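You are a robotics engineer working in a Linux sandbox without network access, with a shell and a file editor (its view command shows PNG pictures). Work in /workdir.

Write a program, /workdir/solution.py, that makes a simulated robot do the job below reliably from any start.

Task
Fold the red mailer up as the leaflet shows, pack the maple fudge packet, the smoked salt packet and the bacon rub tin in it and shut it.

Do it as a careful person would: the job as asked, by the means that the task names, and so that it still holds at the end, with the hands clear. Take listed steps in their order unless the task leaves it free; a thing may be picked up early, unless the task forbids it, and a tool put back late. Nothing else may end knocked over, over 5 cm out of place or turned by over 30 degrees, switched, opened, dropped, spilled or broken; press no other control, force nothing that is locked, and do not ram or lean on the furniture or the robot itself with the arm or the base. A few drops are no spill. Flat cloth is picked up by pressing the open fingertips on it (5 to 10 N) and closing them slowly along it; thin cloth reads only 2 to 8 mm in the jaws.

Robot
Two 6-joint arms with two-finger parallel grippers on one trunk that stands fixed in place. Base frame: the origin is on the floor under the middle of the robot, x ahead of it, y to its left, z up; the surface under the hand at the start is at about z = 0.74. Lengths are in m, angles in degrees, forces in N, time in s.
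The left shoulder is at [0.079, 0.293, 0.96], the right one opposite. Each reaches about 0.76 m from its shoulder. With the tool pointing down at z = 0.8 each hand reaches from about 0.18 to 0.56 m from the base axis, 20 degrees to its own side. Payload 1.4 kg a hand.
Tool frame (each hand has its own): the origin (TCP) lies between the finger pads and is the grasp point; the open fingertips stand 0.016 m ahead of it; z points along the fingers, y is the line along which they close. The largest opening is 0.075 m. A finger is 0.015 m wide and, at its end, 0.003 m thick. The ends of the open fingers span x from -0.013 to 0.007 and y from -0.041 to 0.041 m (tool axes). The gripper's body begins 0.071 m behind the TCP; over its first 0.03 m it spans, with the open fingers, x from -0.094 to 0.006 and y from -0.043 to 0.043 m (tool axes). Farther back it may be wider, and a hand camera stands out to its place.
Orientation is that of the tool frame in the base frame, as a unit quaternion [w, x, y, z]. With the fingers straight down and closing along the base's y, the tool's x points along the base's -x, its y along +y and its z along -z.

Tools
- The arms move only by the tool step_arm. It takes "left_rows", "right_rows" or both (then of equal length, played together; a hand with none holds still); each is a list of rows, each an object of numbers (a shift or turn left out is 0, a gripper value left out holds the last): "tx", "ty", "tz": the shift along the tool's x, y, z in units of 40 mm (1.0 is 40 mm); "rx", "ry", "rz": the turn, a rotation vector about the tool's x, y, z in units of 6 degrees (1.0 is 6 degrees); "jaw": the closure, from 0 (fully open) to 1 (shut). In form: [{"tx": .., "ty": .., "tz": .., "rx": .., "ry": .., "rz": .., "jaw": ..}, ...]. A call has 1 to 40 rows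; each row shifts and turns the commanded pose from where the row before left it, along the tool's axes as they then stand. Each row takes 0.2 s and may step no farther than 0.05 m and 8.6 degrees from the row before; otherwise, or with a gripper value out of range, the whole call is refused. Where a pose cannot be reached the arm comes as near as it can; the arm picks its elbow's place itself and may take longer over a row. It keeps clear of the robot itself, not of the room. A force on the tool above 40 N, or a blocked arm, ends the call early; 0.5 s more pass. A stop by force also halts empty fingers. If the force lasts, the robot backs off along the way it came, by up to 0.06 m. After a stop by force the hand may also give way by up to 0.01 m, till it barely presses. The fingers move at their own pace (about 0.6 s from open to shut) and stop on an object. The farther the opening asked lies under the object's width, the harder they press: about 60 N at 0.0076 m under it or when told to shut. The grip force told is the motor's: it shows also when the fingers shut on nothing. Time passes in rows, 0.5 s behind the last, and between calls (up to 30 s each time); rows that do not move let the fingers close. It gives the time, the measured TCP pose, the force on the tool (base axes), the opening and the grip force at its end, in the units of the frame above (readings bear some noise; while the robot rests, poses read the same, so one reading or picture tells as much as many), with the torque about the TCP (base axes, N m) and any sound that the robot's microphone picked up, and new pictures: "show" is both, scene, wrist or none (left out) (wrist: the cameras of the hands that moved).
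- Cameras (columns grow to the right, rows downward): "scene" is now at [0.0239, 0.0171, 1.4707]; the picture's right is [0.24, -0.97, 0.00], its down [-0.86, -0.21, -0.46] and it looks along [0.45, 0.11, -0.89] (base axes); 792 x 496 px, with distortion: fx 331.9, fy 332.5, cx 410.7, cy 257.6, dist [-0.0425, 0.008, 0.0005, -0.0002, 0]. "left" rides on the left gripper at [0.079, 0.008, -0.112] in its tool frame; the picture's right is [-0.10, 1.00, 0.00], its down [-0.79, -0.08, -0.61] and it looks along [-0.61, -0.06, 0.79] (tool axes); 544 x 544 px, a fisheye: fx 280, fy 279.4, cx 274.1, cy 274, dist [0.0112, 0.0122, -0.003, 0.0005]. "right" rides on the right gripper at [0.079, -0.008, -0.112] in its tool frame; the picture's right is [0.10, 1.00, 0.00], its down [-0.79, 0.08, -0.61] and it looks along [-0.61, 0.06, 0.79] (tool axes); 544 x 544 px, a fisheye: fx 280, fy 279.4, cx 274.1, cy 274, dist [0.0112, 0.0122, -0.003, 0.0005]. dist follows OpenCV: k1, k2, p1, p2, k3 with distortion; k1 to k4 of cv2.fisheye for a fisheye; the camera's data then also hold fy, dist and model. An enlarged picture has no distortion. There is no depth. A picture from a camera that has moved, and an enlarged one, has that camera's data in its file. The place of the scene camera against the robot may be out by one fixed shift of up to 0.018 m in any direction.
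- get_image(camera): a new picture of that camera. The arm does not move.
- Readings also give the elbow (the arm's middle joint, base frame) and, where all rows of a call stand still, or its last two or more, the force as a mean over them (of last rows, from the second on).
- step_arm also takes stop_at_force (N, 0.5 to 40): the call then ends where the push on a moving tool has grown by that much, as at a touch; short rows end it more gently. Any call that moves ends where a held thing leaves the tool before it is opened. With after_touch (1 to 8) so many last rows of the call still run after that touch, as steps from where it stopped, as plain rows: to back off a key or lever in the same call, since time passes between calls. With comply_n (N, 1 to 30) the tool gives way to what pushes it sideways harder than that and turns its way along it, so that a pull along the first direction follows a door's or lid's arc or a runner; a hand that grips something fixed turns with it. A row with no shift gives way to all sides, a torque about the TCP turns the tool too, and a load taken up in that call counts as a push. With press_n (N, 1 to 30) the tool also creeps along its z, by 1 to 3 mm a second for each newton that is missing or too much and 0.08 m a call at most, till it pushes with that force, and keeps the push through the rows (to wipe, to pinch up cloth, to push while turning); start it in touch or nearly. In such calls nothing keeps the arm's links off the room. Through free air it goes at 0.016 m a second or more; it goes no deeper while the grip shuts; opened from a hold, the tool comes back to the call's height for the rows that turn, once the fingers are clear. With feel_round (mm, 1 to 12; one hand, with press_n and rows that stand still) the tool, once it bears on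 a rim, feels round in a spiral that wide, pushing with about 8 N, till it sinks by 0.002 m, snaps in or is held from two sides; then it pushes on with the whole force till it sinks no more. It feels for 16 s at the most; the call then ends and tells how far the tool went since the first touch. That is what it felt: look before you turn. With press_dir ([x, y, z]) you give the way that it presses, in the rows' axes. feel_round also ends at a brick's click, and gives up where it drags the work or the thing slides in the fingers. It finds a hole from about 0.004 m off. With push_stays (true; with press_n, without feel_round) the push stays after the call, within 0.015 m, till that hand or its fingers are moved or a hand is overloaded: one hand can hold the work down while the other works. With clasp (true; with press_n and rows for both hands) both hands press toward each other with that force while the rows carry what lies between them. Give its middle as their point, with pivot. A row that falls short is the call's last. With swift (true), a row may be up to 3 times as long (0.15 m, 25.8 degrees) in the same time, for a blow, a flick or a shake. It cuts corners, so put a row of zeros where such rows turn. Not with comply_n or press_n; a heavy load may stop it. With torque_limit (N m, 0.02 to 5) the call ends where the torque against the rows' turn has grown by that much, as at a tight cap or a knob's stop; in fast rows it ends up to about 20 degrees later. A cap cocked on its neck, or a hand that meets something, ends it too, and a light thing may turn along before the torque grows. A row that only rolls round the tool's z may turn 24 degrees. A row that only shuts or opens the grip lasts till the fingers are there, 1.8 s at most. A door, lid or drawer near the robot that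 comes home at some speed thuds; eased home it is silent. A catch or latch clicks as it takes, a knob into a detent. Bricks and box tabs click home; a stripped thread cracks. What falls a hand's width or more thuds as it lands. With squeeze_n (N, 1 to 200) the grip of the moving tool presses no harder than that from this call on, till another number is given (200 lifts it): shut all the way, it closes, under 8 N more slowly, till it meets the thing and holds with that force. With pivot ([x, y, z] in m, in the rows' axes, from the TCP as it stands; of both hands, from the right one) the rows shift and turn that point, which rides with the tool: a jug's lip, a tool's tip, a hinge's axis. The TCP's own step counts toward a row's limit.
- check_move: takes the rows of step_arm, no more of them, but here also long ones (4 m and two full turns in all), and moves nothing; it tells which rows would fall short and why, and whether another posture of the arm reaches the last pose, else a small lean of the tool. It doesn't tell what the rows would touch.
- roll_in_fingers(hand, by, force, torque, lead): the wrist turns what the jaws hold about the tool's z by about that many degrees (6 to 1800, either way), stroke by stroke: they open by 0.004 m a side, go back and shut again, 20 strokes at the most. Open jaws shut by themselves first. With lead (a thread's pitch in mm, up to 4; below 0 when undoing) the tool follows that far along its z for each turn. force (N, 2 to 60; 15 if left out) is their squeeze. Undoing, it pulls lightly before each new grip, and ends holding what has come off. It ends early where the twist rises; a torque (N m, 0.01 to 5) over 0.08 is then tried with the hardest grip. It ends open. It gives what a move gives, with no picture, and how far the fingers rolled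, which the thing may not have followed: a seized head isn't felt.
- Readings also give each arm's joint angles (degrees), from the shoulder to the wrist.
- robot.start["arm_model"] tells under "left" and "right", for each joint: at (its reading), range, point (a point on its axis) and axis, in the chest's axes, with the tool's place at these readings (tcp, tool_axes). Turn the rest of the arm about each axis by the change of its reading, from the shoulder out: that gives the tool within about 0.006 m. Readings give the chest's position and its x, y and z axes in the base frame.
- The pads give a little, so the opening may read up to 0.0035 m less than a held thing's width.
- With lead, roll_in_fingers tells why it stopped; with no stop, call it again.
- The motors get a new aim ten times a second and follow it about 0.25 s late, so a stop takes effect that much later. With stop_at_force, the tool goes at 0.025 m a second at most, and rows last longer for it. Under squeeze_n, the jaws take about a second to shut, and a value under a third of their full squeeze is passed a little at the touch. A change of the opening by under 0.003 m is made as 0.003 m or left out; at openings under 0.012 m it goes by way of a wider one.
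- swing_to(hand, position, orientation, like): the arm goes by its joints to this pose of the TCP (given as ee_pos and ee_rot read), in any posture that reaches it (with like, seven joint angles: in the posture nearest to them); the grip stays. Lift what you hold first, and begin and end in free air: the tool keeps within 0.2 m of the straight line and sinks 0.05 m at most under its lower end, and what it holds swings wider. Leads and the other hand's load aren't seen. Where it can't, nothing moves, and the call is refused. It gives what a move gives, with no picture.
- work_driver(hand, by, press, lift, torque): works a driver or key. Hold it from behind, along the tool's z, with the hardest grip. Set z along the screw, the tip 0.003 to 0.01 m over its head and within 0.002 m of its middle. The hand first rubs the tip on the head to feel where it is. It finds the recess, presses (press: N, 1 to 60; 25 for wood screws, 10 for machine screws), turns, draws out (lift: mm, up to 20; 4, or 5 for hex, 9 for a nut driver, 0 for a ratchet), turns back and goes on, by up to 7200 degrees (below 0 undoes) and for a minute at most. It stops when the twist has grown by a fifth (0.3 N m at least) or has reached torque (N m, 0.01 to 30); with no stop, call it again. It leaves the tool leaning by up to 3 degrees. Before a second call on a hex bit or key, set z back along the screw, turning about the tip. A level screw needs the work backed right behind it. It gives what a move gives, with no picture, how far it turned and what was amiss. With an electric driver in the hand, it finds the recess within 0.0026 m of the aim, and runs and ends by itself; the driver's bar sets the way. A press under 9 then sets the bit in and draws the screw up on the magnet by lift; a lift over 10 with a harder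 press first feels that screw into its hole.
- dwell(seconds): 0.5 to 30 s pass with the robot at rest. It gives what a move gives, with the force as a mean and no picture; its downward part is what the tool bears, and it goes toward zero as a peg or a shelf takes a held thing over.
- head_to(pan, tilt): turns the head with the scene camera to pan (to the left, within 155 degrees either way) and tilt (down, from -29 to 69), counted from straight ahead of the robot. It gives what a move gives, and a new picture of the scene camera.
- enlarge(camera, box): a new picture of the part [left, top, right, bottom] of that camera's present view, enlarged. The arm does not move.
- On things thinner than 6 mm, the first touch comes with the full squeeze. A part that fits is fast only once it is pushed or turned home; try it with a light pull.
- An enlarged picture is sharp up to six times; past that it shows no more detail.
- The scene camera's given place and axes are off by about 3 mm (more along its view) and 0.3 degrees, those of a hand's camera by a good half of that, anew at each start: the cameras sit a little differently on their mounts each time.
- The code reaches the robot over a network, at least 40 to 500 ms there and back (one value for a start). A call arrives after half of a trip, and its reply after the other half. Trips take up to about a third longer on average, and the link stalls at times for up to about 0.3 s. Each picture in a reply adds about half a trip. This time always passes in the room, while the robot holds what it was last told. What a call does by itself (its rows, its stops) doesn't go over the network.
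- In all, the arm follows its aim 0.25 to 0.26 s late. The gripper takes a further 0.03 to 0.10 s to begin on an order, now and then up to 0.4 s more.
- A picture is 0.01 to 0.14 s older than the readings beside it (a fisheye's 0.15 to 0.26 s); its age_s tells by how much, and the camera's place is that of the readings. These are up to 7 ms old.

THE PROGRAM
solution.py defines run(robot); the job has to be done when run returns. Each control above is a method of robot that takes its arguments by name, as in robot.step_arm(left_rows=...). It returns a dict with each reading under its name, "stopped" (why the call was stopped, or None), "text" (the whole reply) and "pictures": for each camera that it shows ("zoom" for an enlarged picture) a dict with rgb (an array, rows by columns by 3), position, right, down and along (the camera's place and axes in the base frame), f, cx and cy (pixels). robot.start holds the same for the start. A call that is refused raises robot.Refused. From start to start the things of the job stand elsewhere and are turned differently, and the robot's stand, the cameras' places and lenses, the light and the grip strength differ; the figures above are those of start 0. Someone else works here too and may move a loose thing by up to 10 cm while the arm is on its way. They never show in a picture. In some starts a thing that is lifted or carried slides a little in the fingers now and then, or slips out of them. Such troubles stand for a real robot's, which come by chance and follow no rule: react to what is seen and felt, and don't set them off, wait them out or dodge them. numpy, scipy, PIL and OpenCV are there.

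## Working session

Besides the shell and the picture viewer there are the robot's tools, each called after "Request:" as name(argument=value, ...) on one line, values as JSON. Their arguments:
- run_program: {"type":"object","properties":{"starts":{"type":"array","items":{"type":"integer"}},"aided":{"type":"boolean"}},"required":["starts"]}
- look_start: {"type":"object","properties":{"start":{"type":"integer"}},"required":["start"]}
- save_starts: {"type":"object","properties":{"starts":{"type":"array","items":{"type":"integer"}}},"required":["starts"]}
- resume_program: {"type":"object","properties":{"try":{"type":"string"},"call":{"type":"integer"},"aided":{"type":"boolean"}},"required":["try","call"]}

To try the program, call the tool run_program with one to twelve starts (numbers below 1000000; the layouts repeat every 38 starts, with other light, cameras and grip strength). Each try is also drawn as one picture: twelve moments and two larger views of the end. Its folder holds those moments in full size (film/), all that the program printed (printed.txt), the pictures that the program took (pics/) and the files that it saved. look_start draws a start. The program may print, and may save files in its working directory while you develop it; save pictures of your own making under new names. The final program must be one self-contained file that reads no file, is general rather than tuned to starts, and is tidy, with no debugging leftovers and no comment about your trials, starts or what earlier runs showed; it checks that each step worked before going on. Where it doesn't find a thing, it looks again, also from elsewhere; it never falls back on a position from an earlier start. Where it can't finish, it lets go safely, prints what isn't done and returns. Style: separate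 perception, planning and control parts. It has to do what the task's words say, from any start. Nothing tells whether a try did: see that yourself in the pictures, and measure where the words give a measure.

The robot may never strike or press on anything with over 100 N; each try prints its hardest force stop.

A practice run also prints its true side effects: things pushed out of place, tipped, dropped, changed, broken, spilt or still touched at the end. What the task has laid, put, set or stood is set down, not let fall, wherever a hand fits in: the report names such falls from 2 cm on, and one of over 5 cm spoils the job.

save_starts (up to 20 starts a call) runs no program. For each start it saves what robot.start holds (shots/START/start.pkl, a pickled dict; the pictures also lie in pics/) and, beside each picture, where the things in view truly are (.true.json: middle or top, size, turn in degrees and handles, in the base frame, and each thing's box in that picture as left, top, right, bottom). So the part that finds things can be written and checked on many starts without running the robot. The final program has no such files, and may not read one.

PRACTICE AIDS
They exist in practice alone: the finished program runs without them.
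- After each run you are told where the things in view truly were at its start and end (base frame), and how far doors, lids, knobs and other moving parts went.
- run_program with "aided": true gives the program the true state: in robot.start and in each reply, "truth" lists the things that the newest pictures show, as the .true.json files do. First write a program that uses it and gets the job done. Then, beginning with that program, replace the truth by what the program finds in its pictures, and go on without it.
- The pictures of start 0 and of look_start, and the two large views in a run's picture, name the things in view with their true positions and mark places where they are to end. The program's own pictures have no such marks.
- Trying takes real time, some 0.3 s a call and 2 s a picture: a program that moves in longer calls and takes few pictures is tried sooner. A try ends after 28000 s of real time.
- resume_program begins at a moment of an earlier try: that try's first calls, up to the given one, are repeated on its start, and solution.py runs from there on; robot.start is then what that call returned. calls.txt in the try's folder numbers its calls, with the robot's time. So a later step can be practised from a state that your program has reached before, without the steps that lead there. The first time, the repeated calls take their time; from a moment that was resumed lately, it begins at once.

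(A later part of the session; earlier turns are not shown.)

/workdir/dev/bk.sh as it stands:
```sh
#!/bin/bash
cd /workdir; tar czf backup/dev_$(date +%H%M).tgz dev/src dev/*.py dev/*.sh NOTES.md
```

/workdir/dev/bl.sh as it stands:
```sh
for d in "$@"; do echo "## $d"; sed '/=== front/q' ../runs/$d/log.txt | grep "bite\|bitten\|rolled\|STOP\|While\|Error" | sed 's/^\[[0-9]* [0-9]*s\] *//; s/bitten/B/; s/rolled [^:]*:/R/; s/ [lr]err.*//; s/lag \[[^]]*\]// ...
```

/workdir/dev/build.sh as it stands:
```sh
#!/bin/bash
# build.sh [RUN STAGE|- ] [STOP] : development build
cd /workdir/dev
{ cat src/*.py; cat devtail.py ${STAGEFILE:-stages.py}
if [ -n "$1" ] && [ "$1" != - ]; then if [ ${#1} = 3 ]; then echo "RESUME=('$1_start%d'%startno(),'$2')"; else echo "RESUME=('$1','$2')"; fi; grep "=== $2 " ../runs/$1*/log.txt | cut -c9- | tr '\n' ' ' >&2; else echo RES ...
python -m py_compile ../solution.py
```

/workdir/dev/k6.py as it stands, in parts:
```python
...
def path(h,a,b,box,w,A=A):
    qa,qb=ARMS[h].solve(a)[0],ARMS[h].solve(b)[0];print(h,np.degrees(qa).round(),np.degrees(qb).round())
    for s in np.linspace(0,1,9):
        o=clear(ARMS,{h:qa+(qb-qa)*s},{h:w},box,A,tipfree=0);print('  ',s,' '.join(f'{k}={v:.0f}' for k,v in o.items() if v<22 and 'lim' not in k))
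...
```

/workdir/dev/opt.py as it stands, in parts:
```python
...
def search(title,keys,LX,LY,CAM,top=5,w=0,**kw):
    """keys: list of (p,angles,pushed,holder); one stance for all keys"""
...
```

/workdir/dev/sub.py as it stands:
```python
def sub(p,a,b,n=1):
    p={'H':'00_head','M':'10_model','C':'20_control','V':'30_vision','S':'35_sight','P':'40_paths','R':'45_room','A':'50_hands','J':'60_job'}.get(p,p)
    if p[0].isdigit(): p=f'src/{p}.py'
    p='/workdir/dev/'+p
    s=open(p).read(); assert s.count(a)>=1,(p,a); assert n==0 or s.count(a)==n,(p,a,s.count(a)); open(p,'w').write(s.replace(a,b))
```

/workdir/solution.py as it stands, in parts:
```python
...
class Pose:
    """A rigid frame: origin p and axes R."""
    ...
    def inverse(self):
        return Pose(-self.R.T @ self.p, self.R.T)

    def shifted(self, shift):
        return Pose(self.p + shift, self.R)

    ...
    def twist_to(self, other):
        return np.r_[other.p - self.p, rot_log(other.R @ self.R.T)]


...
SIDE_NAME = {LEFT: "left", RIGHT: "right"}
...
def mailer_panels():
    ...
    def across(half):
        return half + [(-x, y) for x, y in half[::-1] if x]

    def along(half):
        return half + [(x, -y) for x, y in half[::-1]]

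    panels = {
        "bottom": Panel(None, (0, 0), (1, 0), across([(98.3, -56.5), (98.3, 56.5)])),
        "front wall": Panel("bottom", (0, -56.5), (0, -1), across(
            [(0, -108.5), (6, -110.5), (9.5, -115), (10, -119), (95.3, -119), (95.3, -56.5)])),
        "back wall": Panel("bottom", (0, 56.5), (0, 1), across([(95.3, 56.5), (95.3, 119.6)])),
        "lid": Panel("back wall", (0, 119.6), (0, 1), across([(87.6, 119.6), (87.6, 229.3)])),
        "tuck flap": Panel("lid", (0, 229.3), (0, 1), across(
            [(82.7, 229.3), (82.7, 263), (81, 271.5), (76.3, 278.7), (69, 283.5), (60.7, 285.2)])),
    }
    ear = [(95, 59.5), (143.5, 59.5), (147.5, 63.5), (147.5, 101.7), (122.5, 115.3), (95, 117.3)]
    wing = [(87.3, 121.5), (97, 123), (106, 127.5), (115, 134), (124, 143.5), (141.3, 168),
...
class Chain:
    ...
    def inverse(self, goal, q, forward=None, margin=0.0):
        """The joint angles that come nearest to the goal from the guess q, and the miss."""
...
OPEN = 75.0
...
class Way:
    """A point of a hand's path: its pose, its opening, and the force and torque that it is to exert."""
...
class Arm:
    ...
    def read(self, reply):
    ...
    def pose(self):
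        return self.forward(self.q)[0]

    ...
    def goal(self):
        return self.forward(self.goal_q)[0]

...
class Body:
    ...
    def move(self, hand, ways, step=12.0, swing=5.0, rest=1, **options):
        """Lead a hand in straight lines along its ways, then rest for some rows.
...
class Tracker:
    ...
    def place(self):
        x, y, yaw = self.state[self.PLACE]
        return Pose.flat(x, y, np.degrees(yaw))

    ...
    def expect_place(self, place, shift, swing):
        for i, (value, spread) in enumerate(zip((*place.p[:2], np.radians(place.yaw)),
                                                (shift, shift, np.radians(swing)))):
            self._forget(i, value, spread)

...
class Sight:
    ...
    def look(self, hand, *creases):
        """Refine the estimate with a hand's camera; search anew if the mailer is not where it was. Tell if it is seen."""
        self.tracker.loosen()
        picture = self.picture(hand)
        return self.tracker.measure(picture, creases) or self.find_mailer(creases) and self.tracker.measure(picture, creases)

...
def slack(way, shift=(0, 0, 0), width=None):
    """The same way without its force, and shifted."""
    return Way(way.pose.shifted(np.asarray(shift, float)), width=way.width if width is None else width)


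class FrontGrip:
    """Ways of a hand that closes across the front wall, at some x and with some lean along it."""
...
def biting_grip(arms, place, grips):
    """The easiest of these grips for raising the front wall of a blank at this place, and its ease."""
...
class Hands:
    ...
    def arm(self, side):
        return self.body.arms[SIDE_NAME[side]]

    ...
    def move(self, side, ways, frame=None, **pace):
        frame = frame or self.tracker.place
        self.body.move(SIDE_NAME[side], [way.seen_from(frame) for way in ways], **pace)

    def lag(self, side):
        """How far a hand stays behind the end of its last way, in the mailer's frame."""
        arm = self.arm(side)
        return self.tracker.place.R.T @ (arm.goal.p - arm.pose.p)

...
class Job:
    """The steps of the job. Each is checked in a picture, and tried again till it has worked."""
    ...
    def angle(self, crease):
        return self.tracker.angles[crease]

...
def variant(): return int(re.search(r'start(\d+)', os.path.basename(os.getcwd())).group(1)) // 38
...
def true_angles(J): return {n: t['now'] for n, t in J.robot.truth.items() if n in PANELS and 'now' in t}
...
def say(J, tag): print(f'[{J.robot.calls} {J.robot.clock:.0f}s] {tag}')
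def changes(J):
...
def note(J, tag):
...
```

```bash
cd /workdir/dev; ls ../runs | tail -60 | tr '\n' ' '; echo; ./bl.sh $(ls ../runs | grep '^06[89]') | cut -c1-700
```

```text
054_start93 055_start224 056_start305 056_start309 056_start310 056_start349 056_start350 056_start352 056_start392 056_start393 056_start394 056_start421 056_start433 056_start434 057_start305 058_start305 059_start305 060_start305 061_start305 062_start305 063_start305 064_start474 064_start475 064_start478 064_start480 064_start481 064_start482 064_start483 064_start484 064_start485 064_start486 064_start487 064_start488 065_start484 066_start488 067_start488 068_start497 068_start507 068_start509 068_start510 068_start512 068_start515 068_start516 068_start520 068_start524 068_start529 068_start530 068_start531 069_start583 069_start596 069_start598 069_start600 069_start621 069_start634 069_start636 069_start638 069_start659 069_start672 069_start674 069_start676 
## 068_start497
G 1 -70 ease -23 G 1 -70 ease -10 G 1 -70 ease 2 G 1 -32 ease 10 | 2.3 B 4.0 R fw=7 | 11.4 B 7.1 R fw=35 | 15.5 fw=10 B 8.5 R fw=38 | 20.4 fw=20 G 1 -70 ease 19 | 19.3 B -3.6 R fw=64 | 45.3 fw=48 
## 068_start507
G -1 -70 ease 20 | -0.7 B 6.4 R fw=5 | 7.0 B 8.0 R fw=33 | 10.6 fw=10 B -6.8 R fw=7 | 9.5 B -6.4 R | 7.8 B -7.6 R G -1 -70 ease 21 | 7.0 B 2.5 R fw=35 | 9.9 fw=10 B 0.5 R fw=41 | 15.4 fw=15 B 2.5 R fw=45 | 34.9 fw=35 G -1 -70 ease 28 | 35.4 B -8.0 R fw=78 | 59.8 fw=61 
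## 068_start509
G 1 -32 ease 14 | 1.0 B 2.9 R fw=31 | 11.7 fw=10 B 4.3 R fw=39 | 23.2 fw=24 B 0.3 R fw=56 | 49.1 fw=52 
## 068_start510
G 1 -32 ease 18 | 1.4 B 6.0 R fw=30 | 11.1 fw=10 B 7.0 R fw=37 | 12.5 fw=12 B 5.1 R fw=41 | 30.6 fw=30 B -3.0 R fw=75 | 49.1 fw=52 
## 068_start512
G 1 70 ease 12 | 0.1 B -1.2 R fw=6 | 6.2 B -1.4 R fw=35 | 10.6 fw=10 B -0.4 R fw=39 | 23.6 fw=24 B -0.7 R fw=53 | 48.2 fw=50 
## 068_start515
G -1 -70 ease 0 G -1 -70 ease 5 G -1 -70 ease 10 | 0.4 B 1.8 R fw=9 | 8.6 B -1.3 R fw=38 | 19.7 fw=21 B -1.4 R fw=53 STOP | 47.2 fw=50 
## 068_start516
G 1 70 ease 20 | 1.5 B 2.2 R fw=7 | 8.5 B 4.8 R fw=36 | 23.6 fw=24 B 2.7 R fw=56 | 51.6 fw=53 
## 068_start520
G 1 -32 ease 10 | -1.3 B 7.4 R fw=10 | 9.8 B 7.8 R fw=40 | 12.0 fw=11 B -7.5 R fw=8 | 23.2 B -4.3 R | 7.9 B 9.1 R fw=35 G 1 -70 ease 20 | 21.7 B 0.6 R fw=53 | 49.6 
## 068_start524
G 1 -32 ease 18 | 0.9 B 7.3 R | 2.1 B 7.1 R | 3.9 B 5.6 R | 2.8 B 6.3 R | 2.6 B 5.6 R G 1 -32 ease 18 | 0.3 B 4.2 R | 1.8 B 7.3 R | 1.8 B 4.2 R | 2.1 B 6.6 R | 1.9 B 5.0 R G 1 -32 ease 20 | 0.0 B 1.8 R | 1.9 B 6.6 R | 1.6 B 5.8 R | 2.0 B 4.6 R | 1.8 B 4.7 R fw=3 G 1 -32 ease 21 | 1.0 B 3.0 R | 4.6 B 8.3 R | 5.1 B 7.1 R fw=10 | 11.4 B -5.2 R | 9.3 B -6.9 R G 1 -32 ease 22 | 5.1 B 1.0 R fw=36 | 9.7 fw=11 B 3.2 R fw=40 | 25.3 fw=26 B -1.6 R fw=57 | 49.2 fw=52 
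## 068_start529
G 1 32 ease 30 | 0.9 B 4.1 R fw=4 | 5.3 B 4.4 R fw=33 | 10.1 fw=10 B 6.6 R fw=38 | 12.3 fw=12 B 5.6 R fw=41 | 32.0 fw=32 B -3.3 R fw=76 
## 068_start530
G 1 -70 ease 20 | -0.1 B 2.0 R fw=29 | 9.4 fw=10 B 4.4 R fw=39 | 27.0 fw=28 B -3.8 R fw=74 | 64.2 fw=66 
## 068_start531
G 1 70 ease 19 | 2.4 B 4.9 R fw=9 | 9.8 B 4.7 R fw=38 | 25.7 fw=26 B -1.1 R fw=72 | 59.3 fw=61 
## 069_start583
G -1 -70 ease 19 R[-10. 0. -3.] | -0.0 B 4.7 0.9 R | 2.2 B 7.3 0.9 R | 2.2 B 6.0 0.8 R | 1.6 B -7.0 -0.6 R | 2.4 B 7.2 0.8 R G -1 -70 ease 20 R[-10. 0. -3.] | -0.0 B 3.7 0.5 R | 2.8 B 5.3 0.9 R | 2.0 B 6.3 0.9 R | 2.0 B 5.8 0.9 R | 2.1 B 6.5 0.9 R 
## 069_start596
G 1 -70 ease 10 R[10. 0. 0.] | -1.1 B -0.7 0.4 R fw=29 | 9.4 fw=10 B -0.1 0.3 R fw=38 | 14.3 fw=12 G 1 -32 ease 14 R[10. 0. 0.] | 10.3 B -2.1 0.2 R fw=42 STOP | 18.2 fw=19 B 8.2 0.2 R fw=45 STOP | 37.6 fw=41 B -7.8 1.0 R fw=72 | 48.7 fw=51 
## 069_start598
G -1 32 ease 12 R[-10. 0. 0.] | 1.1 STOP | 0.4 B 0.6 0.5 R fw=28 | 8.6 fw=10 B 0.0 0.1 R fw=38 | 13.1 fw=14 B -2.4 -0.6 R fw=43 | 28.0 fw=30 B -7.8 0.4 R fw=67 
## 069_start600
 STOP While trying to clear the table: something went out of the fingers G 1 -32 ease 18 R[10. 0. -3.] | 0.9 B 4.6 0.9 R | 2.2 B 3.8 0.8 R | 2.1 B 2.6 0.9 R | 2.2 B 2.2 0.7 R | 1.8 B 3.7 0.9 R G 1 -32 ease 18 R[10. 0. -3.] | 0.1 B 1.3 0.8 R | 1.8 B 5.8 0.7 R | 1.8 B 4.8 0.7 R | 1.8 B 4.7 0.9 R | 1.7 B 4.3 0.8 R 
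## 069_start621
G -1 -70 ease 20 R[-10. 0. -3.] | -0.1 B 3.0 0.9 R | 2.0 B 5.1 1.1 R | 2.2 B 5.4 1.0 R | 2.6 B 4.9 1.0 R | 1.6 B 4.8 1.0 R G -1 -70 ease 20 R[-10. 0. -3.] | 0.2 B 2.1 0.8 R | 2.3 B 5.2 0.5 R | 5.6 fw=3 B 5.1 0.8 R fw=32 | 9.3 fw=9 B 4.2 0.2 R fw=37 | 11.8 fw=12 B 0.5 -0.3 R fw=41 
## 069_start634
G 1 -32 ease 10 R[10. 0. 0.] | -1.0 B -0.9 0.5 R fw=30 | 9.6 fw=10 B 4.4 0.3 R fw=39 | 22.8 fw=24 STOP | 23.0 B -0.9 0.8 R fw=70 | 49.0 fw=52 
## 069_start636
G -1 70 ease 12 R[-10. 0. -3.] | -0.4 STOP | -0.4 B 4.2 -0.5 R fw=5 | 3.7 B 3.8 -0.2 R | 5.6 B 3.3 -0.7 R fw=36 | 10.8 fw=12 B 3.7 -0.6 R fw=39 G -1 32 ease 13 R[-10. 0. -3.] | 21.5 B 0.5 -1.3 R fw=54 | 50.8 
## 069_start638
G 1 -32 ease 17 R[10. 0. -3.] | 1.4 B 5.3 0.8 R | 3.7 B 4.7 0.6 R fw=4 | 6.6 B 4.5 0.8 R fw=8 | 11.1 B 7.3 0.5 R fw=34 | 23.1 fw=22 B 2.0 0.6 R fw=51 
## 069_start659
G -1 -70 ease 20 R[-10. 0. -3.] | 1.5 B 0.3 1.3 R | 2.1 B 1.7 1.1 R | 3.8 B 0.7 1.1 R fw=28 | 10.5 fw=9 B -0.6 1.2 R fw=37 | 22.3 fw=22 B -1.3 1.2 R fw=50 
## 069_start672
G 1 -32 ease 13 R[10. 0. 0.] | -1.2 B 2.4 0.5 R fw=7 | 7.9 B 3.3 0.4 R fw=36 | 24.0 fw=25 STOP | 22.9 STOP | 23.6 B 1.9 0.9 R fw=61 
## 069_start674
G -1 32 ease 12 R[-10. 0. 0.] | 1.8 B 2.4 -0.4 R fw=29 | 12.3 fw=12 STOP | 12.6 B 3.8 -0.5 R fw=42 | 26.7 fw=27 B -5.5 0.1 R fw=66 | 43.3 fw=46 
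## 069_start676
 STOP While trying to clear the table: something went out of the fingers G 1 -32 ease 17 R[10. 0. -3.] | -0.5 B 4.7 0.9 R | 1.6 B 3.4 1.1 R | 1.7 B 3.4 0.9 R | 1.7 B 3.4 1.0 R | 1.7 B 5.0 1.1 R G 1 -32 ease 18 R[10. 0. -3.] | -0.3 B 2.8 0.9 R | 1.8 B 4.7 0.9 R | 1.6 B 3.8 1.0 R | 1.7 B 5.4 1.0 R | 1.7 B 5.0 1.1 R 
```

```bash
cd /workdir/dev; grep -h "bitten\|rolled\|bite " ../runs/069_start600/log.txt | head -16 | cut -c1-260; echo; grep -h "bitten\|rolled\|bite " ../runs/069_start583/log.txt | head -16 | cut -c1-260; echo;  grep -h "bitten\|rolled\|bite " ../runs/069_start634/log.txt | head -8 | cut -c1-260; grep -h "bitten\|rolled\|bite " ../runs/069_start638/log.txt | head -14 | cut -c1-260; cat src/00_head.py | sed -n 1,154p | grep -n "CARD\|torque" ; grep -n "CARD =\|CARD,\|torque" src/10_model.py | head -20
```

```text
[50 94s] bite grip 1 -32 ease 18 R[10.  0. -3.]
[54 104s] bite 0.9 
[56 111s]    bitten 4.6 lag [-3. -8.  9.] 0.9
[58 114s]   rolled -9.0 [ 2. -1. -1.]: at[ 342.    5. -165.    0.] rerr[  3.  11. -10.]
[62 123s] bite 2.2 
[64 131s]    bitten 3.8 lag [-4. -7. 10.] 0.8
[66 134s]   rolled -9.2 [ 1. -2. -1.]: at[ 342.   -3. -165.    0.] rerr[  4.  12. -10.]
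[70 143s] bite 2.1 
[72 150s]    bitten 2.6 lag [-6. -7. 10.] 0.9
[74 153s]   rolled -7.6 [ 1. -2. -1.]: at[ 343.  -11. -166.    0.] rerr[  6.  10. -10.]
[78 162s] bite 2.2 
[80 170s]    bitten 2.2 lag [-7. -7. 10.] 0.7
[82 173s]   rolled -6.8 [ 1. -2. -1.]: at[ 343.  -18. -166.    0.] rerr[  6.   9. -10.]
[86 182s] bite 1.8 
[88 190s]    bitten 3.7 lag [-7. -7. 10.] 0.9
[90 193s]   rolled -9.1 [ 2. -2. -1.]: at[ 343.  -26. -166.    0.] rerr[  6.  11. -10.]

[26 45s] bite grip -1 -70 ease 19 R[-10.   0.  -3.]
[30 54s] bite -0.0 
[32 61s]    bitten 4.7 lag [ 9. -4.  5.] 0.9
[34 64s]   rolled -8.0 [0. 2. 0.]: at[444.  16.  -8.   0.]
[38 72s] bite 2.2 
[40 80s]    bitten 7.3 lag [ 6. -7.  5.] 0.9
[42 82s]   rolled -7.8 [1. 1. 1.]: at[444.  20.  -9.   0.]
[46 91s] bite 2.2 
[48 98s]    bitten 6.0 lag [ 6. -6.  5.] 0.8
[50 101s]   rolled -8.5 [1. 1. 1.]:  rerr[ 3. -0.  6.]
[54 109s] bite 1.6 
[56 116s]    bitten -7.0 lag [ 7. -7.  4.] -0.6
[58 119s]   rolled -8.5 [1. 1. 1.]:  rerr[ 4. -0.  7.]
[62 127s] bite 2.4 
[64 134s]    bitten 7.2 lag [ 5. -7.  5.] 0.8
[66 137s]   rolled -7.7 [1. 1. 1.]: at[444.  26. -10.   0.] rerr[ 4. -0.  7.]

[52 91s] bite grip 1 -32 ease 10 R[10.  0.  0.]
[56 100s] bite -1.0 
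[58 107s]    bitten -0.9 lag [-1.  1. -2.] 0.5
[60 110s]   rolled -7.2 [-1. -0. -0.]: fw=30 lerr[-1.  0.  8.]
[64 118s] bite 9.6 fw=10
[66 125s]    bitten 4.4 lag [ 1. -2. -2.] 0.3
[68 128s]   rolled -6.9 [-0.  1. -0.]: fw=39 lerr[-1.  0.  9.]
[73 140s] bite 22.8 fw=24 at[ 323.  -32. -107.    0.]
[38 62s] bite grip 1 -32 ease 17 R[10.  0. -3.]
[42 70s] bite 1.4 
[44 77s]    bitten 5.3 lag [-3. -7.  6.] 0.8
[46 80s]   rolled -9.0 [ 2. -1. -1.]:  rerr[ 2. 12. -6.]
[50 88s] bite 3.7 
[52 96s]    bitten 4.7 lag [-2. -7.  6.] 0.6
[54 98s]   rolled -7.3 [ 1. -1. -1.]: fw=4 at[ 342.    5. -165.    0.]
[58 106s] bite 6.6 
[60 114s]    bitten 4.5 lag [-3. -7.  7.] 0.8
[62 116s]   rolled -6.9 [ 1. -1. -1.]: fw=8 at[ 342.   -2. -165.    0.]
[67 129s] bite 11.1 at[ 338.   -1. -165.    0.]
[69 136s]    bitten 7.3 lag [-2. -5.  6.] 0.5
[71 138s]   rolled -6.5 [ 1. -1. -1.]: fw=34 at[ 338.  -12. -166.    0.]
[76 151s] bite 23.1 fw=22
5:CARD = 2.6
23:        self.torque = CREASE_TORQUE * np.ptp(self.outline @ self.axis)
```

```bash
cd /workdir/dev; cat devtail.py; cat stages.py; ls ../runs/069_start600 ../runs/069_start600/pics | head -60
```

```text
# ---------------------------------------------------------------- development harness
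import os, sys, pickle, time, re, traceback, io
np.set_printoptions(precision=0, suppress=True, linewidth=200)
def variant(): return int(re.search(r'start(\d+)', os.path.basename(os.getcwd())).group(1)) // 38
def abbr(n): return ''.join(w[0] for w in n.split())
class Proxy:
    def __init__(s, robot):
        s._r, s.start, s.Refused, s.calls, s.truth, s.clock = robot, robot.start, robot.Refused, 0, {}, 0
        s._see(robot.start)
    def _see(s, r):
        s.clock = r.get('clock', s.clock)
        if 'left_width' in r: s.last = r
        if r.get('pictures'): s.fresh = set()
        for t in r.get('truth', []): s.truth[t['name'].replace('red mailer ', '')] = t; s.fresh.add(t['name'].replace('red mailer ', ''))
    fresh = set()
    def __getattr__(s, n):
        f = getattr(s._r, n)
        def g(**kw):
            s.calls += 1; r = f(**kw); s._see(r)
            for l in r['text'].split('\n'):
                if re.search('sound|heard|leant|click|thud|out of reach', l): print('   TEXT', s.calls, l[:220])
            if r.get('stopped'): print('   STOPPED', s.calls, where(), r['stopped'][:70], r['left_contact_force'], r['right_contact_force'])
            if n in ('get_image', 'enlarge') and JOB:
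                J = JOB[0]; d = dict(list(r['pictures'].values())[0]); d['rgb'] = cv2.imencode('.jpg', d['rgb'], [1, 97, cv2.IMWRITE_JPEG_SAMPLING_FACTOR, 0x111111])[1]
                pickle.dump(dict(camera=kw['camera'], data=d, state=state_of(J), truth=dict(s.truth), fresh=s.fresh, where=where()), open(f'p{s.calls:03d}.pkl', 'wb'))
            return r
        return g
def where():
    return '>'.join(f'{f.name}' for f in traceback.extract_stack() if hasattr(Job, f.name) and f.name not in ('achieve', '__init__') or hasattr(Hands, f.name) and f.name != '__init__')[-60:]
JOB = []; MISSED = {}; AT = None
def state_of(J):
    o = dict(tipped=J.tracker.tipped, state=J.tracker.state.copy(), cover=J.tracker.cover.copy(), arms={}, calls=J.robot.calls)
    for h, a in J.body.arms.items():
        o['arms'][h] = {k: ((v.p, v.R) if isinstance(v, Pose) else v) for k, v in vars(a).items() if k != 'chain'}
    o['items'] = {i.name: (p.p, p.R) for i, p in J.sight.items.items()}
    return o
def set_state(J, o):
    J.tracker.state, J.tracker.cover, J.robot.calls, J.tracker.tipped = o['state'], o['cover'], o['calls'], o.get('tipped', False)
    for h, a in J.body.arms.items():
        for k, v in o['arms'][h].items(): setattr(a, k, Pose(*v) if isinstance(v, tuple) else v)
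    J.sight.items = {i: Pose(*o['items'][i.name]) for i in ITEMS if i.name in o['items']}
    J.sight.table = Table.__new__(Table); vars(J.sight.table).update(o['table'])
    J.packed = set(ITEMS) if RESUME[1] in ('pack', 'wings', 'flaps') else set()
    J.hands.holder = o['holder']; J.hands.grip = J.HOLDING_GRIPS[o['holder']] if o['grip'] else None
def true_angles(J): return {n: t['now'] for n, t in J.robot.truth.items() if n in PANELS and 'now' in t}
SHOWN = {}
def say(J, tag): print(f'[{J.robot.calls} {J.robot.clock:.0f}s] {tag}')
def changes(J):
    o = []
    for n, v in sorted(true_angles(J).items(), key=lambda t: CREASES.index(t[0])):
        if abs(v - SHOWN.get(n, 0)) > 2.5: SHOWN[n] = v; o.append(f'{abbr(n)}={v:.0f}')
    m = J.robot.truth.get('red mailer')
    if m:
        now = vec(m['centre'][0] * 1000, m['centre'][1] * 1000, m['yaw'], m['tilt'])
        if np.abs(now - SHOWN.get('place', 0)).max() > 3.5: SHOWN['place'] = now; o.append(f'at{now}')
    return ' '.join(o)
def note(J, tag):
    if J.robot.truth and J.sight.overview and NOTES:
        J.sight.mailer_picture()
        if J.tracker.angles['right inner wall'] > 50 and J.tracker.angles['left inner wall'] > 50:
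            J.sight.close_up(J.tracker.place(np.array([[-70, -40, 90], [70, 30, 150.]])))
    P = J.tracker.place; s = ''
    for h, a in J.body.arms.items():
        e = P.R.T @ (a.pose.p - a.goal.p)
        if norm(e) > (13 if a.load[2] < -9 else 6): s += f' {h[0]}err{e}'
    say(J, f'  {tag}: {changes(J)}{s}')
def item_note(J, item):
    P = J.tracker.place.inverse() @ J.sight.items[item]; s = f'  {item.name} at {P.p[:2]} {P.yaw:.0f}'
    t, m = J.robot.truth.get(item.name), J.robot.truth.get('red mailer')
    if t and m and norm(P.p) < 120:
        T = Pose.flat(m['centre'][0] * 1000, m['centre'][1] * 1000, m['yaw']).inverse() @ Pose.flat(t['centre'][0] * 1000, t['centre'][1] * 1000, t['yaw'])
        s += f' TRUE {T.p[:2]} {T.yaw:.0f} z{t["centre"][2] * 1000 - 740:.0f} tilt {t.get("tilt", 0):.0f}'
    say(J, s)
Job.note, Job.say, Job.item_note = note, say, item_note
_measure = Sight.measure
def measure(s, *creases):
    _measure(s, *creases); J = JOB[0]; T = true_angles(J)
    bad = [f'{abbr(n)}~{J.angle(n):.0f}' + (f'(TRUE {T[n]:.0f})' if n in J.robot.fresh and abs(J.angle(n) - T[n]) > 6 else '') for n in CREASES
           if n in creases or n in T and n in J.robot.fresh and abs(J.angle(n) - T[n]) > 9]
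    c = changes(J)
    if bad or c: say(J, f'  measured {" ".join(bad)}{" tipped" * J.tracker.tipped} | {c}')
Sight.measure = measure
_check = Sight.check_item
def check_item(s, item, picture, *a):
    r = _check(s, item, picture, *a); J = JOB[0]
    if not r:
        print('   check_item failed', J.robot.calls, item.name, picture.camera, round(fit_item(picture, s.tracker.spheres(), item, s.items[item].p)[1], 2))
        t, m = J.robot.truth.get(item.name), J.robot.truth.get('red mailer')
        if t and m and picture.camera == 'scene' and norm(vec(*t['centre']) - m['centre']) < .085: print('   CHEAT'); return True
    return r
Sight.check_item = check_item
_fit = Tracker.fit
def fit(s, p, *a):
    r = _fit(s, p, *a)
    if s.share < .6: print('   fit', JOB[0].robot.calls, p.camera, round(s.share, 2), where()[-30:])
    return r
Tracker.fit = fit
_solve = Arm.solve
def solve(s, pose, q=None):
    q, m = _solve(s, pose, q)
    if m > 3 and sys._getframe(1).f_code.co_name.startswith('rows') and MISSED.get(JOB[0].robot.calls, 0) + 10 < m + 9:
        MISSED[JOB[0].robot.calls] = m + 30; print('   MISS', s.name, round(m), pose.p.round(), np.degrees(q).round(), where()[-40:])
    return q, m
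Arm.solve = solve
def checkpoint(J, name):
    pickle.dump(dict(state_of(J), start={k: v for k, v in J.first.items() if k != 'pictures'}, overview=J.sight.overview.data, truth=J.robot.truth, table=vars(J.sight.table),
                     holder=J.hands.holder, grip=J.hands.grip is not None), open(f'c_{name}.pkl', 'wb'))
    print('===', name, 'call', J.robot.calls)
def run(robot):
    sys.stdout = open('log.txt', 'w', buffering=1); t0 = time.time()
    robot = Proxy(robot); stages = list(STAGES)
    if RESUME:
        o = pickle.load(open(f'/workdir/runs/{RESUME[0]}/c_{RESUME[1]}.pkl', 'rb')); robot.start = o['start']; robot.truth = o['truth']
    J = Job(robot); J.first = robot.start; JOB.append(J)
    if RESUME:
        set_state(J, o); J.sight.overview = Picture('scene', o['overview'])
        stages = stages[[n for n, f in stages].index(RESUME[1]) + 1:]
        if AT:
            p = pickle.load(open(f'/workdir/runs/{RESUME[0]}/p{AT:03d}.pkl', 'rb')); set_state(J, {**o, **p['state']}); robot.truth = p['truth']
    try:
        for n, f in stages:
            f(J); checkpoint(J, n)
            if n == STOP: break
    except Failure as e: print('FAILURE', e)
    except Exception: traceback.print_exc(file=sys.stdout)
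    note(J, f'end real {time.time() - t0:.0f} cpu {time.process_time():.0f}')

def startno(): return int(re.search(r'start(\d+)', os.path.basename(os.getcwd())).group(1))
NOTES=True
STAGES=[('survey',Job.survey),('front',Job.fold_front_wall),('back',Job.fold_back_wall),('ears_l',lambda J:J.fold_ears(LEFT)),('ears_r',lambda J:J.fold_ears(RIGHT)),
 ('side_r',lambda J:J.fold_side(RIGHT)),('side_l',lambda J:J.fold_side(LEFT)),('pack',Job.pack),('wings',Job.fold_wings),('flaps',Job.fold_tuck),('shut',Job.shut)]
../runs/069_start600:
c_front.pkl
c_survey.pkl
calls.txt
film
film.png
log.txt
p004.pkl
p005.pkl
p006.pkl
p007.pkl
p008.pkl
p009.pkl
p010.pkl
p012.pkl
p019.pkl
p020.pkl
p021.pkl
p022.pkl
p024.pkl
p033.pkl
p034.pkl
p035.pkl
p036.pkl
p038.pkl
p047.pkl
p048.pkl
p049.pkl
p050.pkl
p052.pkl
p054.pkl
p058.pkl
p062.pkl
p066.pkl
p070.pkl
p074.pkl
p078.pkl
p082.pkl
p086.pkl
p090.pkl
p095.pkl
p096.pkl
p097.pkl
p098.pkl
p099.pkl
p101.pkl
p103.pkl
p107.pkl
p111.pkl
p115.pkl
p119.pkl
p123.pkl
p127.pkl
p131.pkl
p135.pkl
p139.pkl
p144.pkl
p145.pkl
pics
printed.txt
```

```bash
cd /workdir/dev; ./bk.sh >/dev/null 2>&1; python - <<'E'
from sub import sub
sub('J','''        land, hold, less = ((-2, -1, 0), (-5, -4, 1), (-7, -7, 2))[variant() % 3]  #dev
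''','')
sub('J','''grip.bite(0, OPEN, down - less, 0, land),
                              grip.bite(0, OPEN, down - less, forward / 2, land)], step=8, rest=2)''','''grip.bite(0, OPEN, down, 0, -2),
                              grip.bite(0, OPEN, down, forward / 2, -2)], step=8, rest=2)''')
sub('J','span + 2, down - less, forward, hold, span - 8)','span + 2, down, forward, -1, span - 8)')
E
cat > stages_bite.py <<'E'
def startno(): return int(re.search(r'start(\d+)', os.path.basename(os.getcwd())).group(1))
NOTES=True
def trial(J):
    hands = J.hands
    lines = open('/workdir/dev/variants.txt').read().strip().split('\n')
    open('/workdir/dev/variants.txt', 'w').write('\n'.join(lines[1:]))
    V = dict(side=1, x=-32, lean=15, camera=-1, down=21, forward=7, squeeze=18, angles=(1, 2, 3.5, 6, 9, 13, 18, 23, 28), near=0, n=2, rest=4, lift=5.5, ramp=2, tilt=0, under=8)
    V.update(eval('dict(%s)' % lines[0])); print('VARIANT', lines[0]); V = type('V', (), V)
    grip = FrontGrip(V.side, V.x, V.lean, V.camera); side = V.side
    print('ease', round(biting_grip(J.body.arms, J.tracker.place, [grip])[1]))
    def bite(roll, *a, **k):
        w = grip.bite(roll, *a, **k); return Way(w.pose.shifted(-V.near * Y), w.force, w.width, w.torque)
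    for _ in range(V.n):
        hands.move(side, [slack(grip.bite(0), 25 * Z, OPEN)], rest=2)
        J.sight.look(SIDE_NAME[side], "front wall")
        J.say(f"bite {J.angle('front wall'):.1f} true {true_angles(J)['front wall']:.1f} {changes(J)}")
        if true_angles(J)['front wall'] > 8: return
        span, down, forward = 66 - V.near, V.down, V.forward
        try:
            hands.move(side, [slack(bite(0), 6 * Z), bite(0), bite(0, OPEN, down, 0, -2), bite(0, OPEN, down, forward / 2, -2)], step=8, rest=2)
            a = hands.lag(side)
            hands.move(side, [bite(0, span + 2, down, forward, -1, span - V.under)], rest=V.rest, squeeze_n=V.squeeze)
            J.say(f"   bitten {hands.arm(side).width:.1f} lag {a} {hands.lag(side)} grip {J.robot.last[SIDE_NAME[side] + '_grip_force']}")
            for angles in (V.angles if isinstance(V.angles, list) else [V.angles]):
                hands.move(side, [bite(angle, span, down, forward * (1 - angle / 40), min(V.lift, V.ramp * angle)) for angle in angles], swing=9)
                J.say(f"   at {angles[-1]} {hands.arm(side).width:.1f} {hands.lag(side)} {np.degrees(J.tracker.place.R.T @ hands.arm(side).goal.twist_to(hands.arm(side).pose)[3:])[0]:.1f} grip {J.robot.last[SIDE_NAME[side] + '_grip_force']}")
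            J.note("rolled")
            release = [grip.bite(angle, width=OPEN) for angle in (24, 12)]
        except Blocked:
            release = [Way(J.tracker.place.inverse() @ hands.arm(side).goal, width=OPEN)]
        hands.move(side, release + [grip.bite(2, width=OPEN)], step=20, rest=0, squeeze_n=200)
        J.tracker.expect_place(J.tracker.place @ Pose(4 * Y), 14, 3)
    hands.move(side, [slack(grip.bite(0), 25 * Z, OPEN)], rest=2)
    J.sight.look(SIDE_NAME[side], "front wall")
    J.say(f"end {J.angle('front wall'):.1f} true {true_angles(J)['front wall']:.1f} {changes(J)}")
STAGES=[('survey',Job.survey),('trial',trial)]
E
sed -n 50,56p ../runs/069_start600/calls.txt | cut -c1-160; STAGEFILE=stages_bite.py ./build.sh 069_start600 survey; echo "AT=54" >> ../solution.py
cat > variants.txt <<'E'
angles=[(1,2,3.5),(6,),(9,),(13,),(18,23,28)],n=1
lean=0
forward=2
angles=(4,11,19,28)
squeeze=32,near=3
E
```

```text
50 96.1 s enlarge
51 100.7 s step_arm
52 101.1 s get_image
53 103.9 s step_arm
54 104.2 s get_image
55 109.5 s step_arm
56 111.3 s step_armey call 5 
```

Request:
resume_program(try="069_start600", call=54, aided=true)

```text
start 600: the program ran to its end; ended at 155 s after 13 calls; force stops 0; side effects: gift box back is still touched; picture: runs/070_start600/film.png
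truly, at the start (base frame, m): red mailer middle [0.34, 0.01, 0.741], turned -165.0 degrees; maple fudge packet middle [0.41, 0.182, 0.749], turned 19.0 degrees; red mailer inside top [0.341, 0.006, 0.743], turned -165.0 degrees; smoked salt packet middle [0.31, 0.228, 0.749], turned 86.0 degrees; bacon rub tin middle [0.281, -0.386, 0.749], turned -48.0 degrees; red mailer front wall middle [0.318, 0.095, 0.741], turned to 0.0 degrees (shut 90.0, open 0.0); red mailer right back ear middle [0.247, -0.105, 0.741], turned to 0.0 degrees (shut 90.0, open 0.0); red mailer right outer wall middle [0.215, -0.024, 0.741], turned to -0.0 degrees (shut 90.0, open 0.0); red mailer right front ear middle [0.202, 0.063, 0.741], turned to -0.0 degrees (shut 90.0, open 0.0); red mailer left front ear middle [0.434, 0.125, 0.741], turned to -0.0 degrees (shut 90.0, open 0.0); red mailer right wall top middle [0.181, -0.033, 0.741], turned to -0.0 degrees (shut 90.0, open 0.0); red mailer back wall middle [0.363, -0.075, 0.741], turned to -0.0 degrees (shut 90.0, open 0.0); red mailer right inner wall middle [0.148, -0.042, 0.741], turned to -0.0 degrees (shut 90.0, open 0.0); red mailer right lid wing middle [0.279, -0.187, 0.741], turned to 0.0 degrees (shut 90.0, open 0.0); red mailer lid middle [0.386, -0.158, 0.741], turned to -0.0 degrees (shut 90.0, open 0.0); red mailer left outer wall middle [0.466, 0.044, 0.741], turned to -0.0 degrees (shut 90.0, open 0.0)
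truly, at the end (base frame, m): red mailer middle [0.342, 0.011, 0.742], turned -165.0 degrees; maple fudge packet middle [0.454, 0.352, 0.749], turned -1.0 degrees; red mailer inside top [0.343, 0.008, 0.743], turned -165.0 degrees; smoked salt packet middle [0.363, 0.342, 0.749], turned 129.0 degrees; bacon rub tin middle [0.281, -0.386, 0.749], turned -48.0 degrees; red mailer front wall middle [0.318, 0.096, 0.742], turned to 0.0 degrees (shut 90.0, open 0.0); red mailer left front ear middle [0.434, 0.127, 0.742], turned to 0.0 degrees (shut 90.0, open 0.0); red mailer left outer wall middle [0.467, 0.046, 0.742], turned to 0.0 degrees (shut 90.0, open 0.0); red mailer left wall top middle [0.501, 0.055, 0.742], turned to -0.0 degrees (shut 90.0, open 0.0); red mailer back wall middle [0.365, -0.074, 0.741], turned to 0.0 degrees (shut 90.0, open 0.0); red mailer left back ear middle [0.48, -0.041, 0.742], turned to 0.1 degrees (shut 90.0, open 0.0); red mailer left inner wall middle [0.534, 0.064, 0.742], turned to -0.0 degrees (shut 90.0, open 0.0); red mailer right front ear middle [0.203, 0.063, 0.742], turned to -0.0 degrees (shut 90.0, open 0.0); red mailer right outer wall middle [0.216, -0.023, 0.742], turned to -0.0 degrees (shut 90.0, open 0.0); red mailer right back ear middle [0.249, -0.104, 0.742], turned to 0.0 degrees (shut 90.0, open 0.0); red mailer right wall top middle [0.183, -0.032, 0.742], turned to -0.0 degrees (shut 90.0, open 0.0)
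truly, parts that move: red mailer front wall turns from 90 (shut) to 0 (open) degrees: 0 at the start, -0.1 to 0 on the way, 0 at the end; red mailer right back ear turns from 90 (shut) to 0 (open) degrees: 0 at the start, 0 to 0 on the way, 0 at the end; red mailer right outer wall turns from 90 (shut) to 0 (open) degrees: -0 at the start, -0 to -0 on the way, -0 at the end; red mailer right front ear turns from 90 (shut) to 0 (open) degrees: -0 at the start, -0 to -0 on the way, -0 at the end; red mailer left front ear turns from 90 (shut) to 0 (open) degrees: -0 at the start, -0 to -0 on the way, 0 at the end; red mailer right wall top turns from 90 (shut) to 0 (open) degrees: -0 at the start, -0 to -0 on the way, -0 at the end; red mailer back wall turns from 90 (shut) to 0 (open) degrees: -0 at the start, -0 to 0.1 on the way, 0 at the end; red mailer right inner wall turns from 90 (shut) to 0 (open) degrees: -0 at the start, -0 to -0 on the way, -0 at the end
```

```bash
cd /workdir/runs; cat $(ls -d 07*| tail -1)/log.txt | cut -c1-200
```

```text
VARIANT angles=[(1,2,3.5),(6,),(9,),(13,),(18,23,28)],n=1
ease -1593
   MISS right 5 [353. 106.  28.] [ 55.  67.  42.  78. 106. 116.] move>move
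   MISS right 43 [353. 106.  28.] [ 51.  70.  37.  81.  96. 116.] move>move
   MISS right 81 [353. 106.  28.] [ 46.  74.  31.  86.  85. 116.] move>move
   MISS right 118 [353. 106.  28.] [ 41.  75.  34.  86.  71. 116.] move>move
   MISS right 151 [353. 106.  28.] [ 34.  77.  41.  86.  52. 116.] move>move
[56 113s] bite -1.6 true -0.1 at[ 342.   12. -165.    0.]
   MISS right 9 [359.  76.  31.] [ 33.  78.  44.  86.  46. 116.] move>move
   MISS right 44 [357.  83.  26.] [ 33.  79.  43.  86.  46. 116.] move>move
   MISS right 79 [355.  90.  20.] [ 33.  80.  43.  86.  46. 116.] move>move
   MISS right 114 [352.  98.  15.] [ 34.  81.  42.  86.  46. 116.] move>move
   MISS right 148 [350. 105.  10.] [ 34.  82.  42.  86.  46. 116.] move>move
   MISS right 9 [352.  76.   1.] [ 34.  83.  40.  86.  46. 116.] move>move
   MISS right 43 [351.  83.   2.] [ 34.  83.  41.  86.  46. 116.] move>move
   MISS right 78 [351.  89.   2.] [ 34.  83.  41.  86.  46. 116.] move>move
   MISS right 113 [351.  95.   3.] [ 33.  83.  41.  86.  47. 116.] move>move
   MISS right 148 [350. 102.   3.] [ 33.  83.  41.  86.  47. 116.] move>move
[58 127s]    bitten 57.8 lag [ 10.  -6. -18.] [ 12.  -5. -14.] grip 0.1
   MISS right 15 [352.  75.   2.] [ 33.  83.  41.  86.  47. 116.] move>move
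   MISS right 62 [352.  84.   2.] [ 33.  83.  41.  86.  46. 116.] move>move
   MISS right 108 [351.  93.   3.] [ 33.  83.  41.  86.  46. 116.] move>move
   MISS right 155 [351. 102.   4.] [ 33.  83.  42.  86.  46. 116.] move>move
[59 130s]    at 3.5 57.8 [ 14.  -6. -16.] 3.0 grip 0.0
   MISS right 15 [351.  74.   4.] [ 33.  83.  43.  86.  43. 116.] move>move
   MISS right 59 [351.  84.   5.] [ 33.  83.  43.  86.  42. 116.] move>move
   MISS right 104 [351.  93.   6.] [ 32.  83.  44.  86.  42. 116.] move>move
   MISS right 148 [351. 102.   7.] [ 32.  83.  44.  86.  40. 116.] move>move
[60 134s]    at 6 57.8 [ 19.  -6. -19.] 2.3 grip 0.1
   MISS right 16 [350.  75.   5.] [ 32.  83.  44.  86.  40. 116.] move>move
   MISS right 48 [350.  82.   6.] [ 32.  83.  45.  86.  40. 116.] move>move
   MISS right 80 [350.  88.   7.] [ 32.  83.  45.  86.  39. 116.] move>move
   MISS right 112 [350.  95.   8.] [ 32.  83.  45.  86.  38. 116.] move>move
   MISS right 144 [351. 102.   8.] [ 32.  83.  46.  86.  37. 116.] move>move
[61 136s]    at 9 57.8 [ 24.  -7. -23.] 1.9 grip 0.1
   MISS right 15 [349.  75.   7.] [ 32.  83.  46.  86.  37. 116.] move>move
   MISS right 62 [350.  85.   8.] [ 32.  83.  46.  86.  36. 116.] move>move
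   MISS right 108 [350.  95.  10.] [ 32.  83.  47.  86.  35. 116.] move>move
[62 139s]    at 13 57.8 [ 31.  -9. -26.] 0.9 grip 0.0
   MISS right 15 [348.  75.   9.] [ 31.  84.  48.  86.  33. 116.] move>move
   MISS right 58 [349.  85.  11.] [ 31.  84.  49.  86.  32. 116.] move>move
   MISS right 102 [350.  95.  12.] [ 31.  84.  49.  86.  31. 116.] move>move
   STOPPED 63 move>move stopped in row 12 (right hand): the arm was blocked (hand on something [-0.2, -0.2, -0.2] [-2.2, -2.9, 4.8]
   MISS right 7 [396.  73.  60.] [ 28.  80.  45.  86.  28. 116.] move>move
   MISS right 39 [386.  81.  47.] [ 29.  80.  45.  86.  31. 116.] move>move
   MISS right 72 [375.  88.  35.] [ 30.  81.  45.  86.  34. 116.] move>move
   MISS right 105 [365.  96.  23.] [ 31.  82.  44.  86.  38. 116.] move>move
   MISS right 138 [355. 103.  10.] [ 32.  83.  43.  86.  42. 116.] move>move
   MISS right 9 [351.  76.   4.] [ 33.  83.  42.  86.  44. 116.] move>move
   MISS right 44 [351.  83.  10.] [ 33.  82.  43.  86.  45. 116.] move>move
   MISS right 78 [350.  89.  15.] [ 33.  81.  44.  86.  45. 116.] move>move
   MISS right 113 [350.  95.  21.] [ 33.  79.  44.  86.  45. 116.] move>move
   MISS right 148 [350. 101.  27.] [ 33.  78.  45.  86.  46. 116.] move>move
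[66 153s] end -1.4 true 0.0 
=== trial call 66
[67 153s]   end real 88 cpu 3: 
```

```bash
cd /workdir/dev; sed -i 's/lean=15, camera=-1/lean=15, camera=1/' stages_bite.py; STAGEFILE=stages_bite.py ./build.sh 069_start600 survey; echo "AT=54" >> ../solution.py
cat > variants.txt <<'E'
angles=[(1,2,3.5),(6,),(9,),(13,),(18,23,28)],n=1
lean=0
forward=2
angles=(4,11,19,28)
squeeze=32,near=3
E
```

```text
ey call 5 
```

Request:
resume_program(try="069_start600", call=54, aided=true)

```text
start 600: the program ran to its end; ended at 127 s after 14 calls; force stops 0; side effects: none; picture: runs/071_start600/film.png
truly, at the start (base frame, m): red mailer middle [0.34, 0.01, 0.741], turned -165.0 degrees; maple fudge packet middle [0.41, 0.182, 0.749], turned 19.0 degrees; red mailer inside top [0.341, 0.006, 0.743], turned -165.0 degrees; smoked salt packet middle [0.31, 0.228, 0.749], turned 86.0 degrees; bacon rub tin middle [0.281, -0.386, 0.749], turned -48.0 degrees; red mailer front wall middle [0.318, 0.095, 0.741], turned to 0.0 degrees (shut 90.0, open 0.0); red mailer right back ear middle [0.247, -0.105, 0.741], turned to 0.0 degrees (shut 90.0, open 0.0); red mailer right outer wall middle [0.215, -0.024, 0.741], turned to -0.0 degrees (shut 90.0, open 0.0); red mailer right front ear middle [0.202, 0.063, 0.741], turned to -0.0 degrees (shut 90.0, open 0.0); red mailer left front ear middle [0.434, 0.125, 0.741], turned to -0.0 degrees (shut 90.0, open 0.0); red mailer right wall top middle [0.181, -0.033, 0.741], turned to -0.0 degrees (shut 90.0, open 0.0); red mailer back wall middle [0.363, -0.075, 0.741], turned to -0.0 degrees (shut 90.0, open 0.0); red mailer right inner wall middle [0.148, -0.042, 0.741], turned to -0.0 degrees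 (shut 90.0, open 0.0); red mailer right lid wing middle [0.279, -0.187, 0.741], turned to 0.0 degrees (shut 90.0, open 0.0); red mailer lid middle [0.386, -0.158, 0.741], turned to -0.0 degrees (shut 90.0, open 0.0); red mailer left outer wall middle [0.466, 0.044, 0.741], turned to -0.0 degrees (shut 90.0, open 0.0)
truly, at the end (base frame, m): red mailer middle [0.343, -0.003, 0.742], turned -165.0 degrees; maple fudge packet middle [0.454, 0.352, 0.749], turned -1.0 degrees; red mailer inside top [0.344, -0.007, 0.743], turned -165.0 degrees; smoked salt packet middle [0.363, 0.342, 0.749], turned 129.0 degrees; bacon rub tin middle [0.281, -0.386, 0.749], turned -48.0 degrees; red mailer front wall middle [0.32, 0.081, 0.745], turned to 6.2 degrees (shut 90.0, open 0.0); red mailer left front ear middle [0.436, 0.112, 0.745], turned to 0.0 degrees (shut 90.0, open 0.0); red mailer left outer wall middle [0.468, 0.031, 0.742], turned to 0.1 degrees (shut 90.0, open 0.0); red mailer right front ear middle [0.204, 0.049, 0.745], turned to 0.0 degrees (shut 90.0, open 0.0); red mailer left wall top middle [0.502, 0.04, 0.742], turned to -0.0 degrees (shut 90.0, open 0.0); red mailer right outer wall middle [0.217, -0.037, 0.742], turned to 0.5 degrees (shut 90.0, open 0.0); red mailer back wall middle [0.366, -0.088, 0.742], turned to -0.0 degrees (shut 90.0, open 0.0); red mailer left inner wall middle [0.535, 0.049, 0.742], turned to -0.0 degrees (shut 90.0, open 0.0); red mailer left back ear middle [0.481, -0.055, 0.742], turned to 0.0 degrees (shut 90.0, open 0.0); red mailer right wall top middle [0.183, -0.046, 0.742], turned to -0.1 degrees (shut 90.0, open 0.0); red mailer right back ear middle [0.249, -0.118, 0.742], turned to 0.1 degrees (shut 90.0, open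 0.0)
truly, parts that move: red mailer front wall turns from 90 (shut) to 0 (open) degrees: 0 at the start, -0.1 to 26.2 on the way, 6.2 at the end; red mailer right back ear turns from 90 (shut) to 0 (open) degrees: 0 at the start, 0 to 0.1 on the way, 0.1 at the end; red mailer right outer wall turns from 90 (shut) to 0 (open) degrees: -0 at the start, -0 to 0.5 on the way, 0.5 at the end; red mailer right front ear turns from 90 (shut) to 0 (open) degrees: -0 at the start, -0 to -0 on the way, 0 at the end; red mailer left front ear turns from 90 (shut) to 0 (open) degrees: -0 at the start, -0 to -0 on the way, 0 at the end; red mailer right wall top turns from 90 (shut) to 0 (open) degrees: -0 at the start, -0.1 to -0 on the way, -0.1 at the end; red mailer back wall turns from 90 (shut) to 0 (open) degrees: -0 at the start, -0 to -0 on the way, -0 at the end; red mailer right inner wall turns from 90 (shut) to 0 (open) degrees: -0 at the start, -0 to -0 on the way, -0 at the end
```

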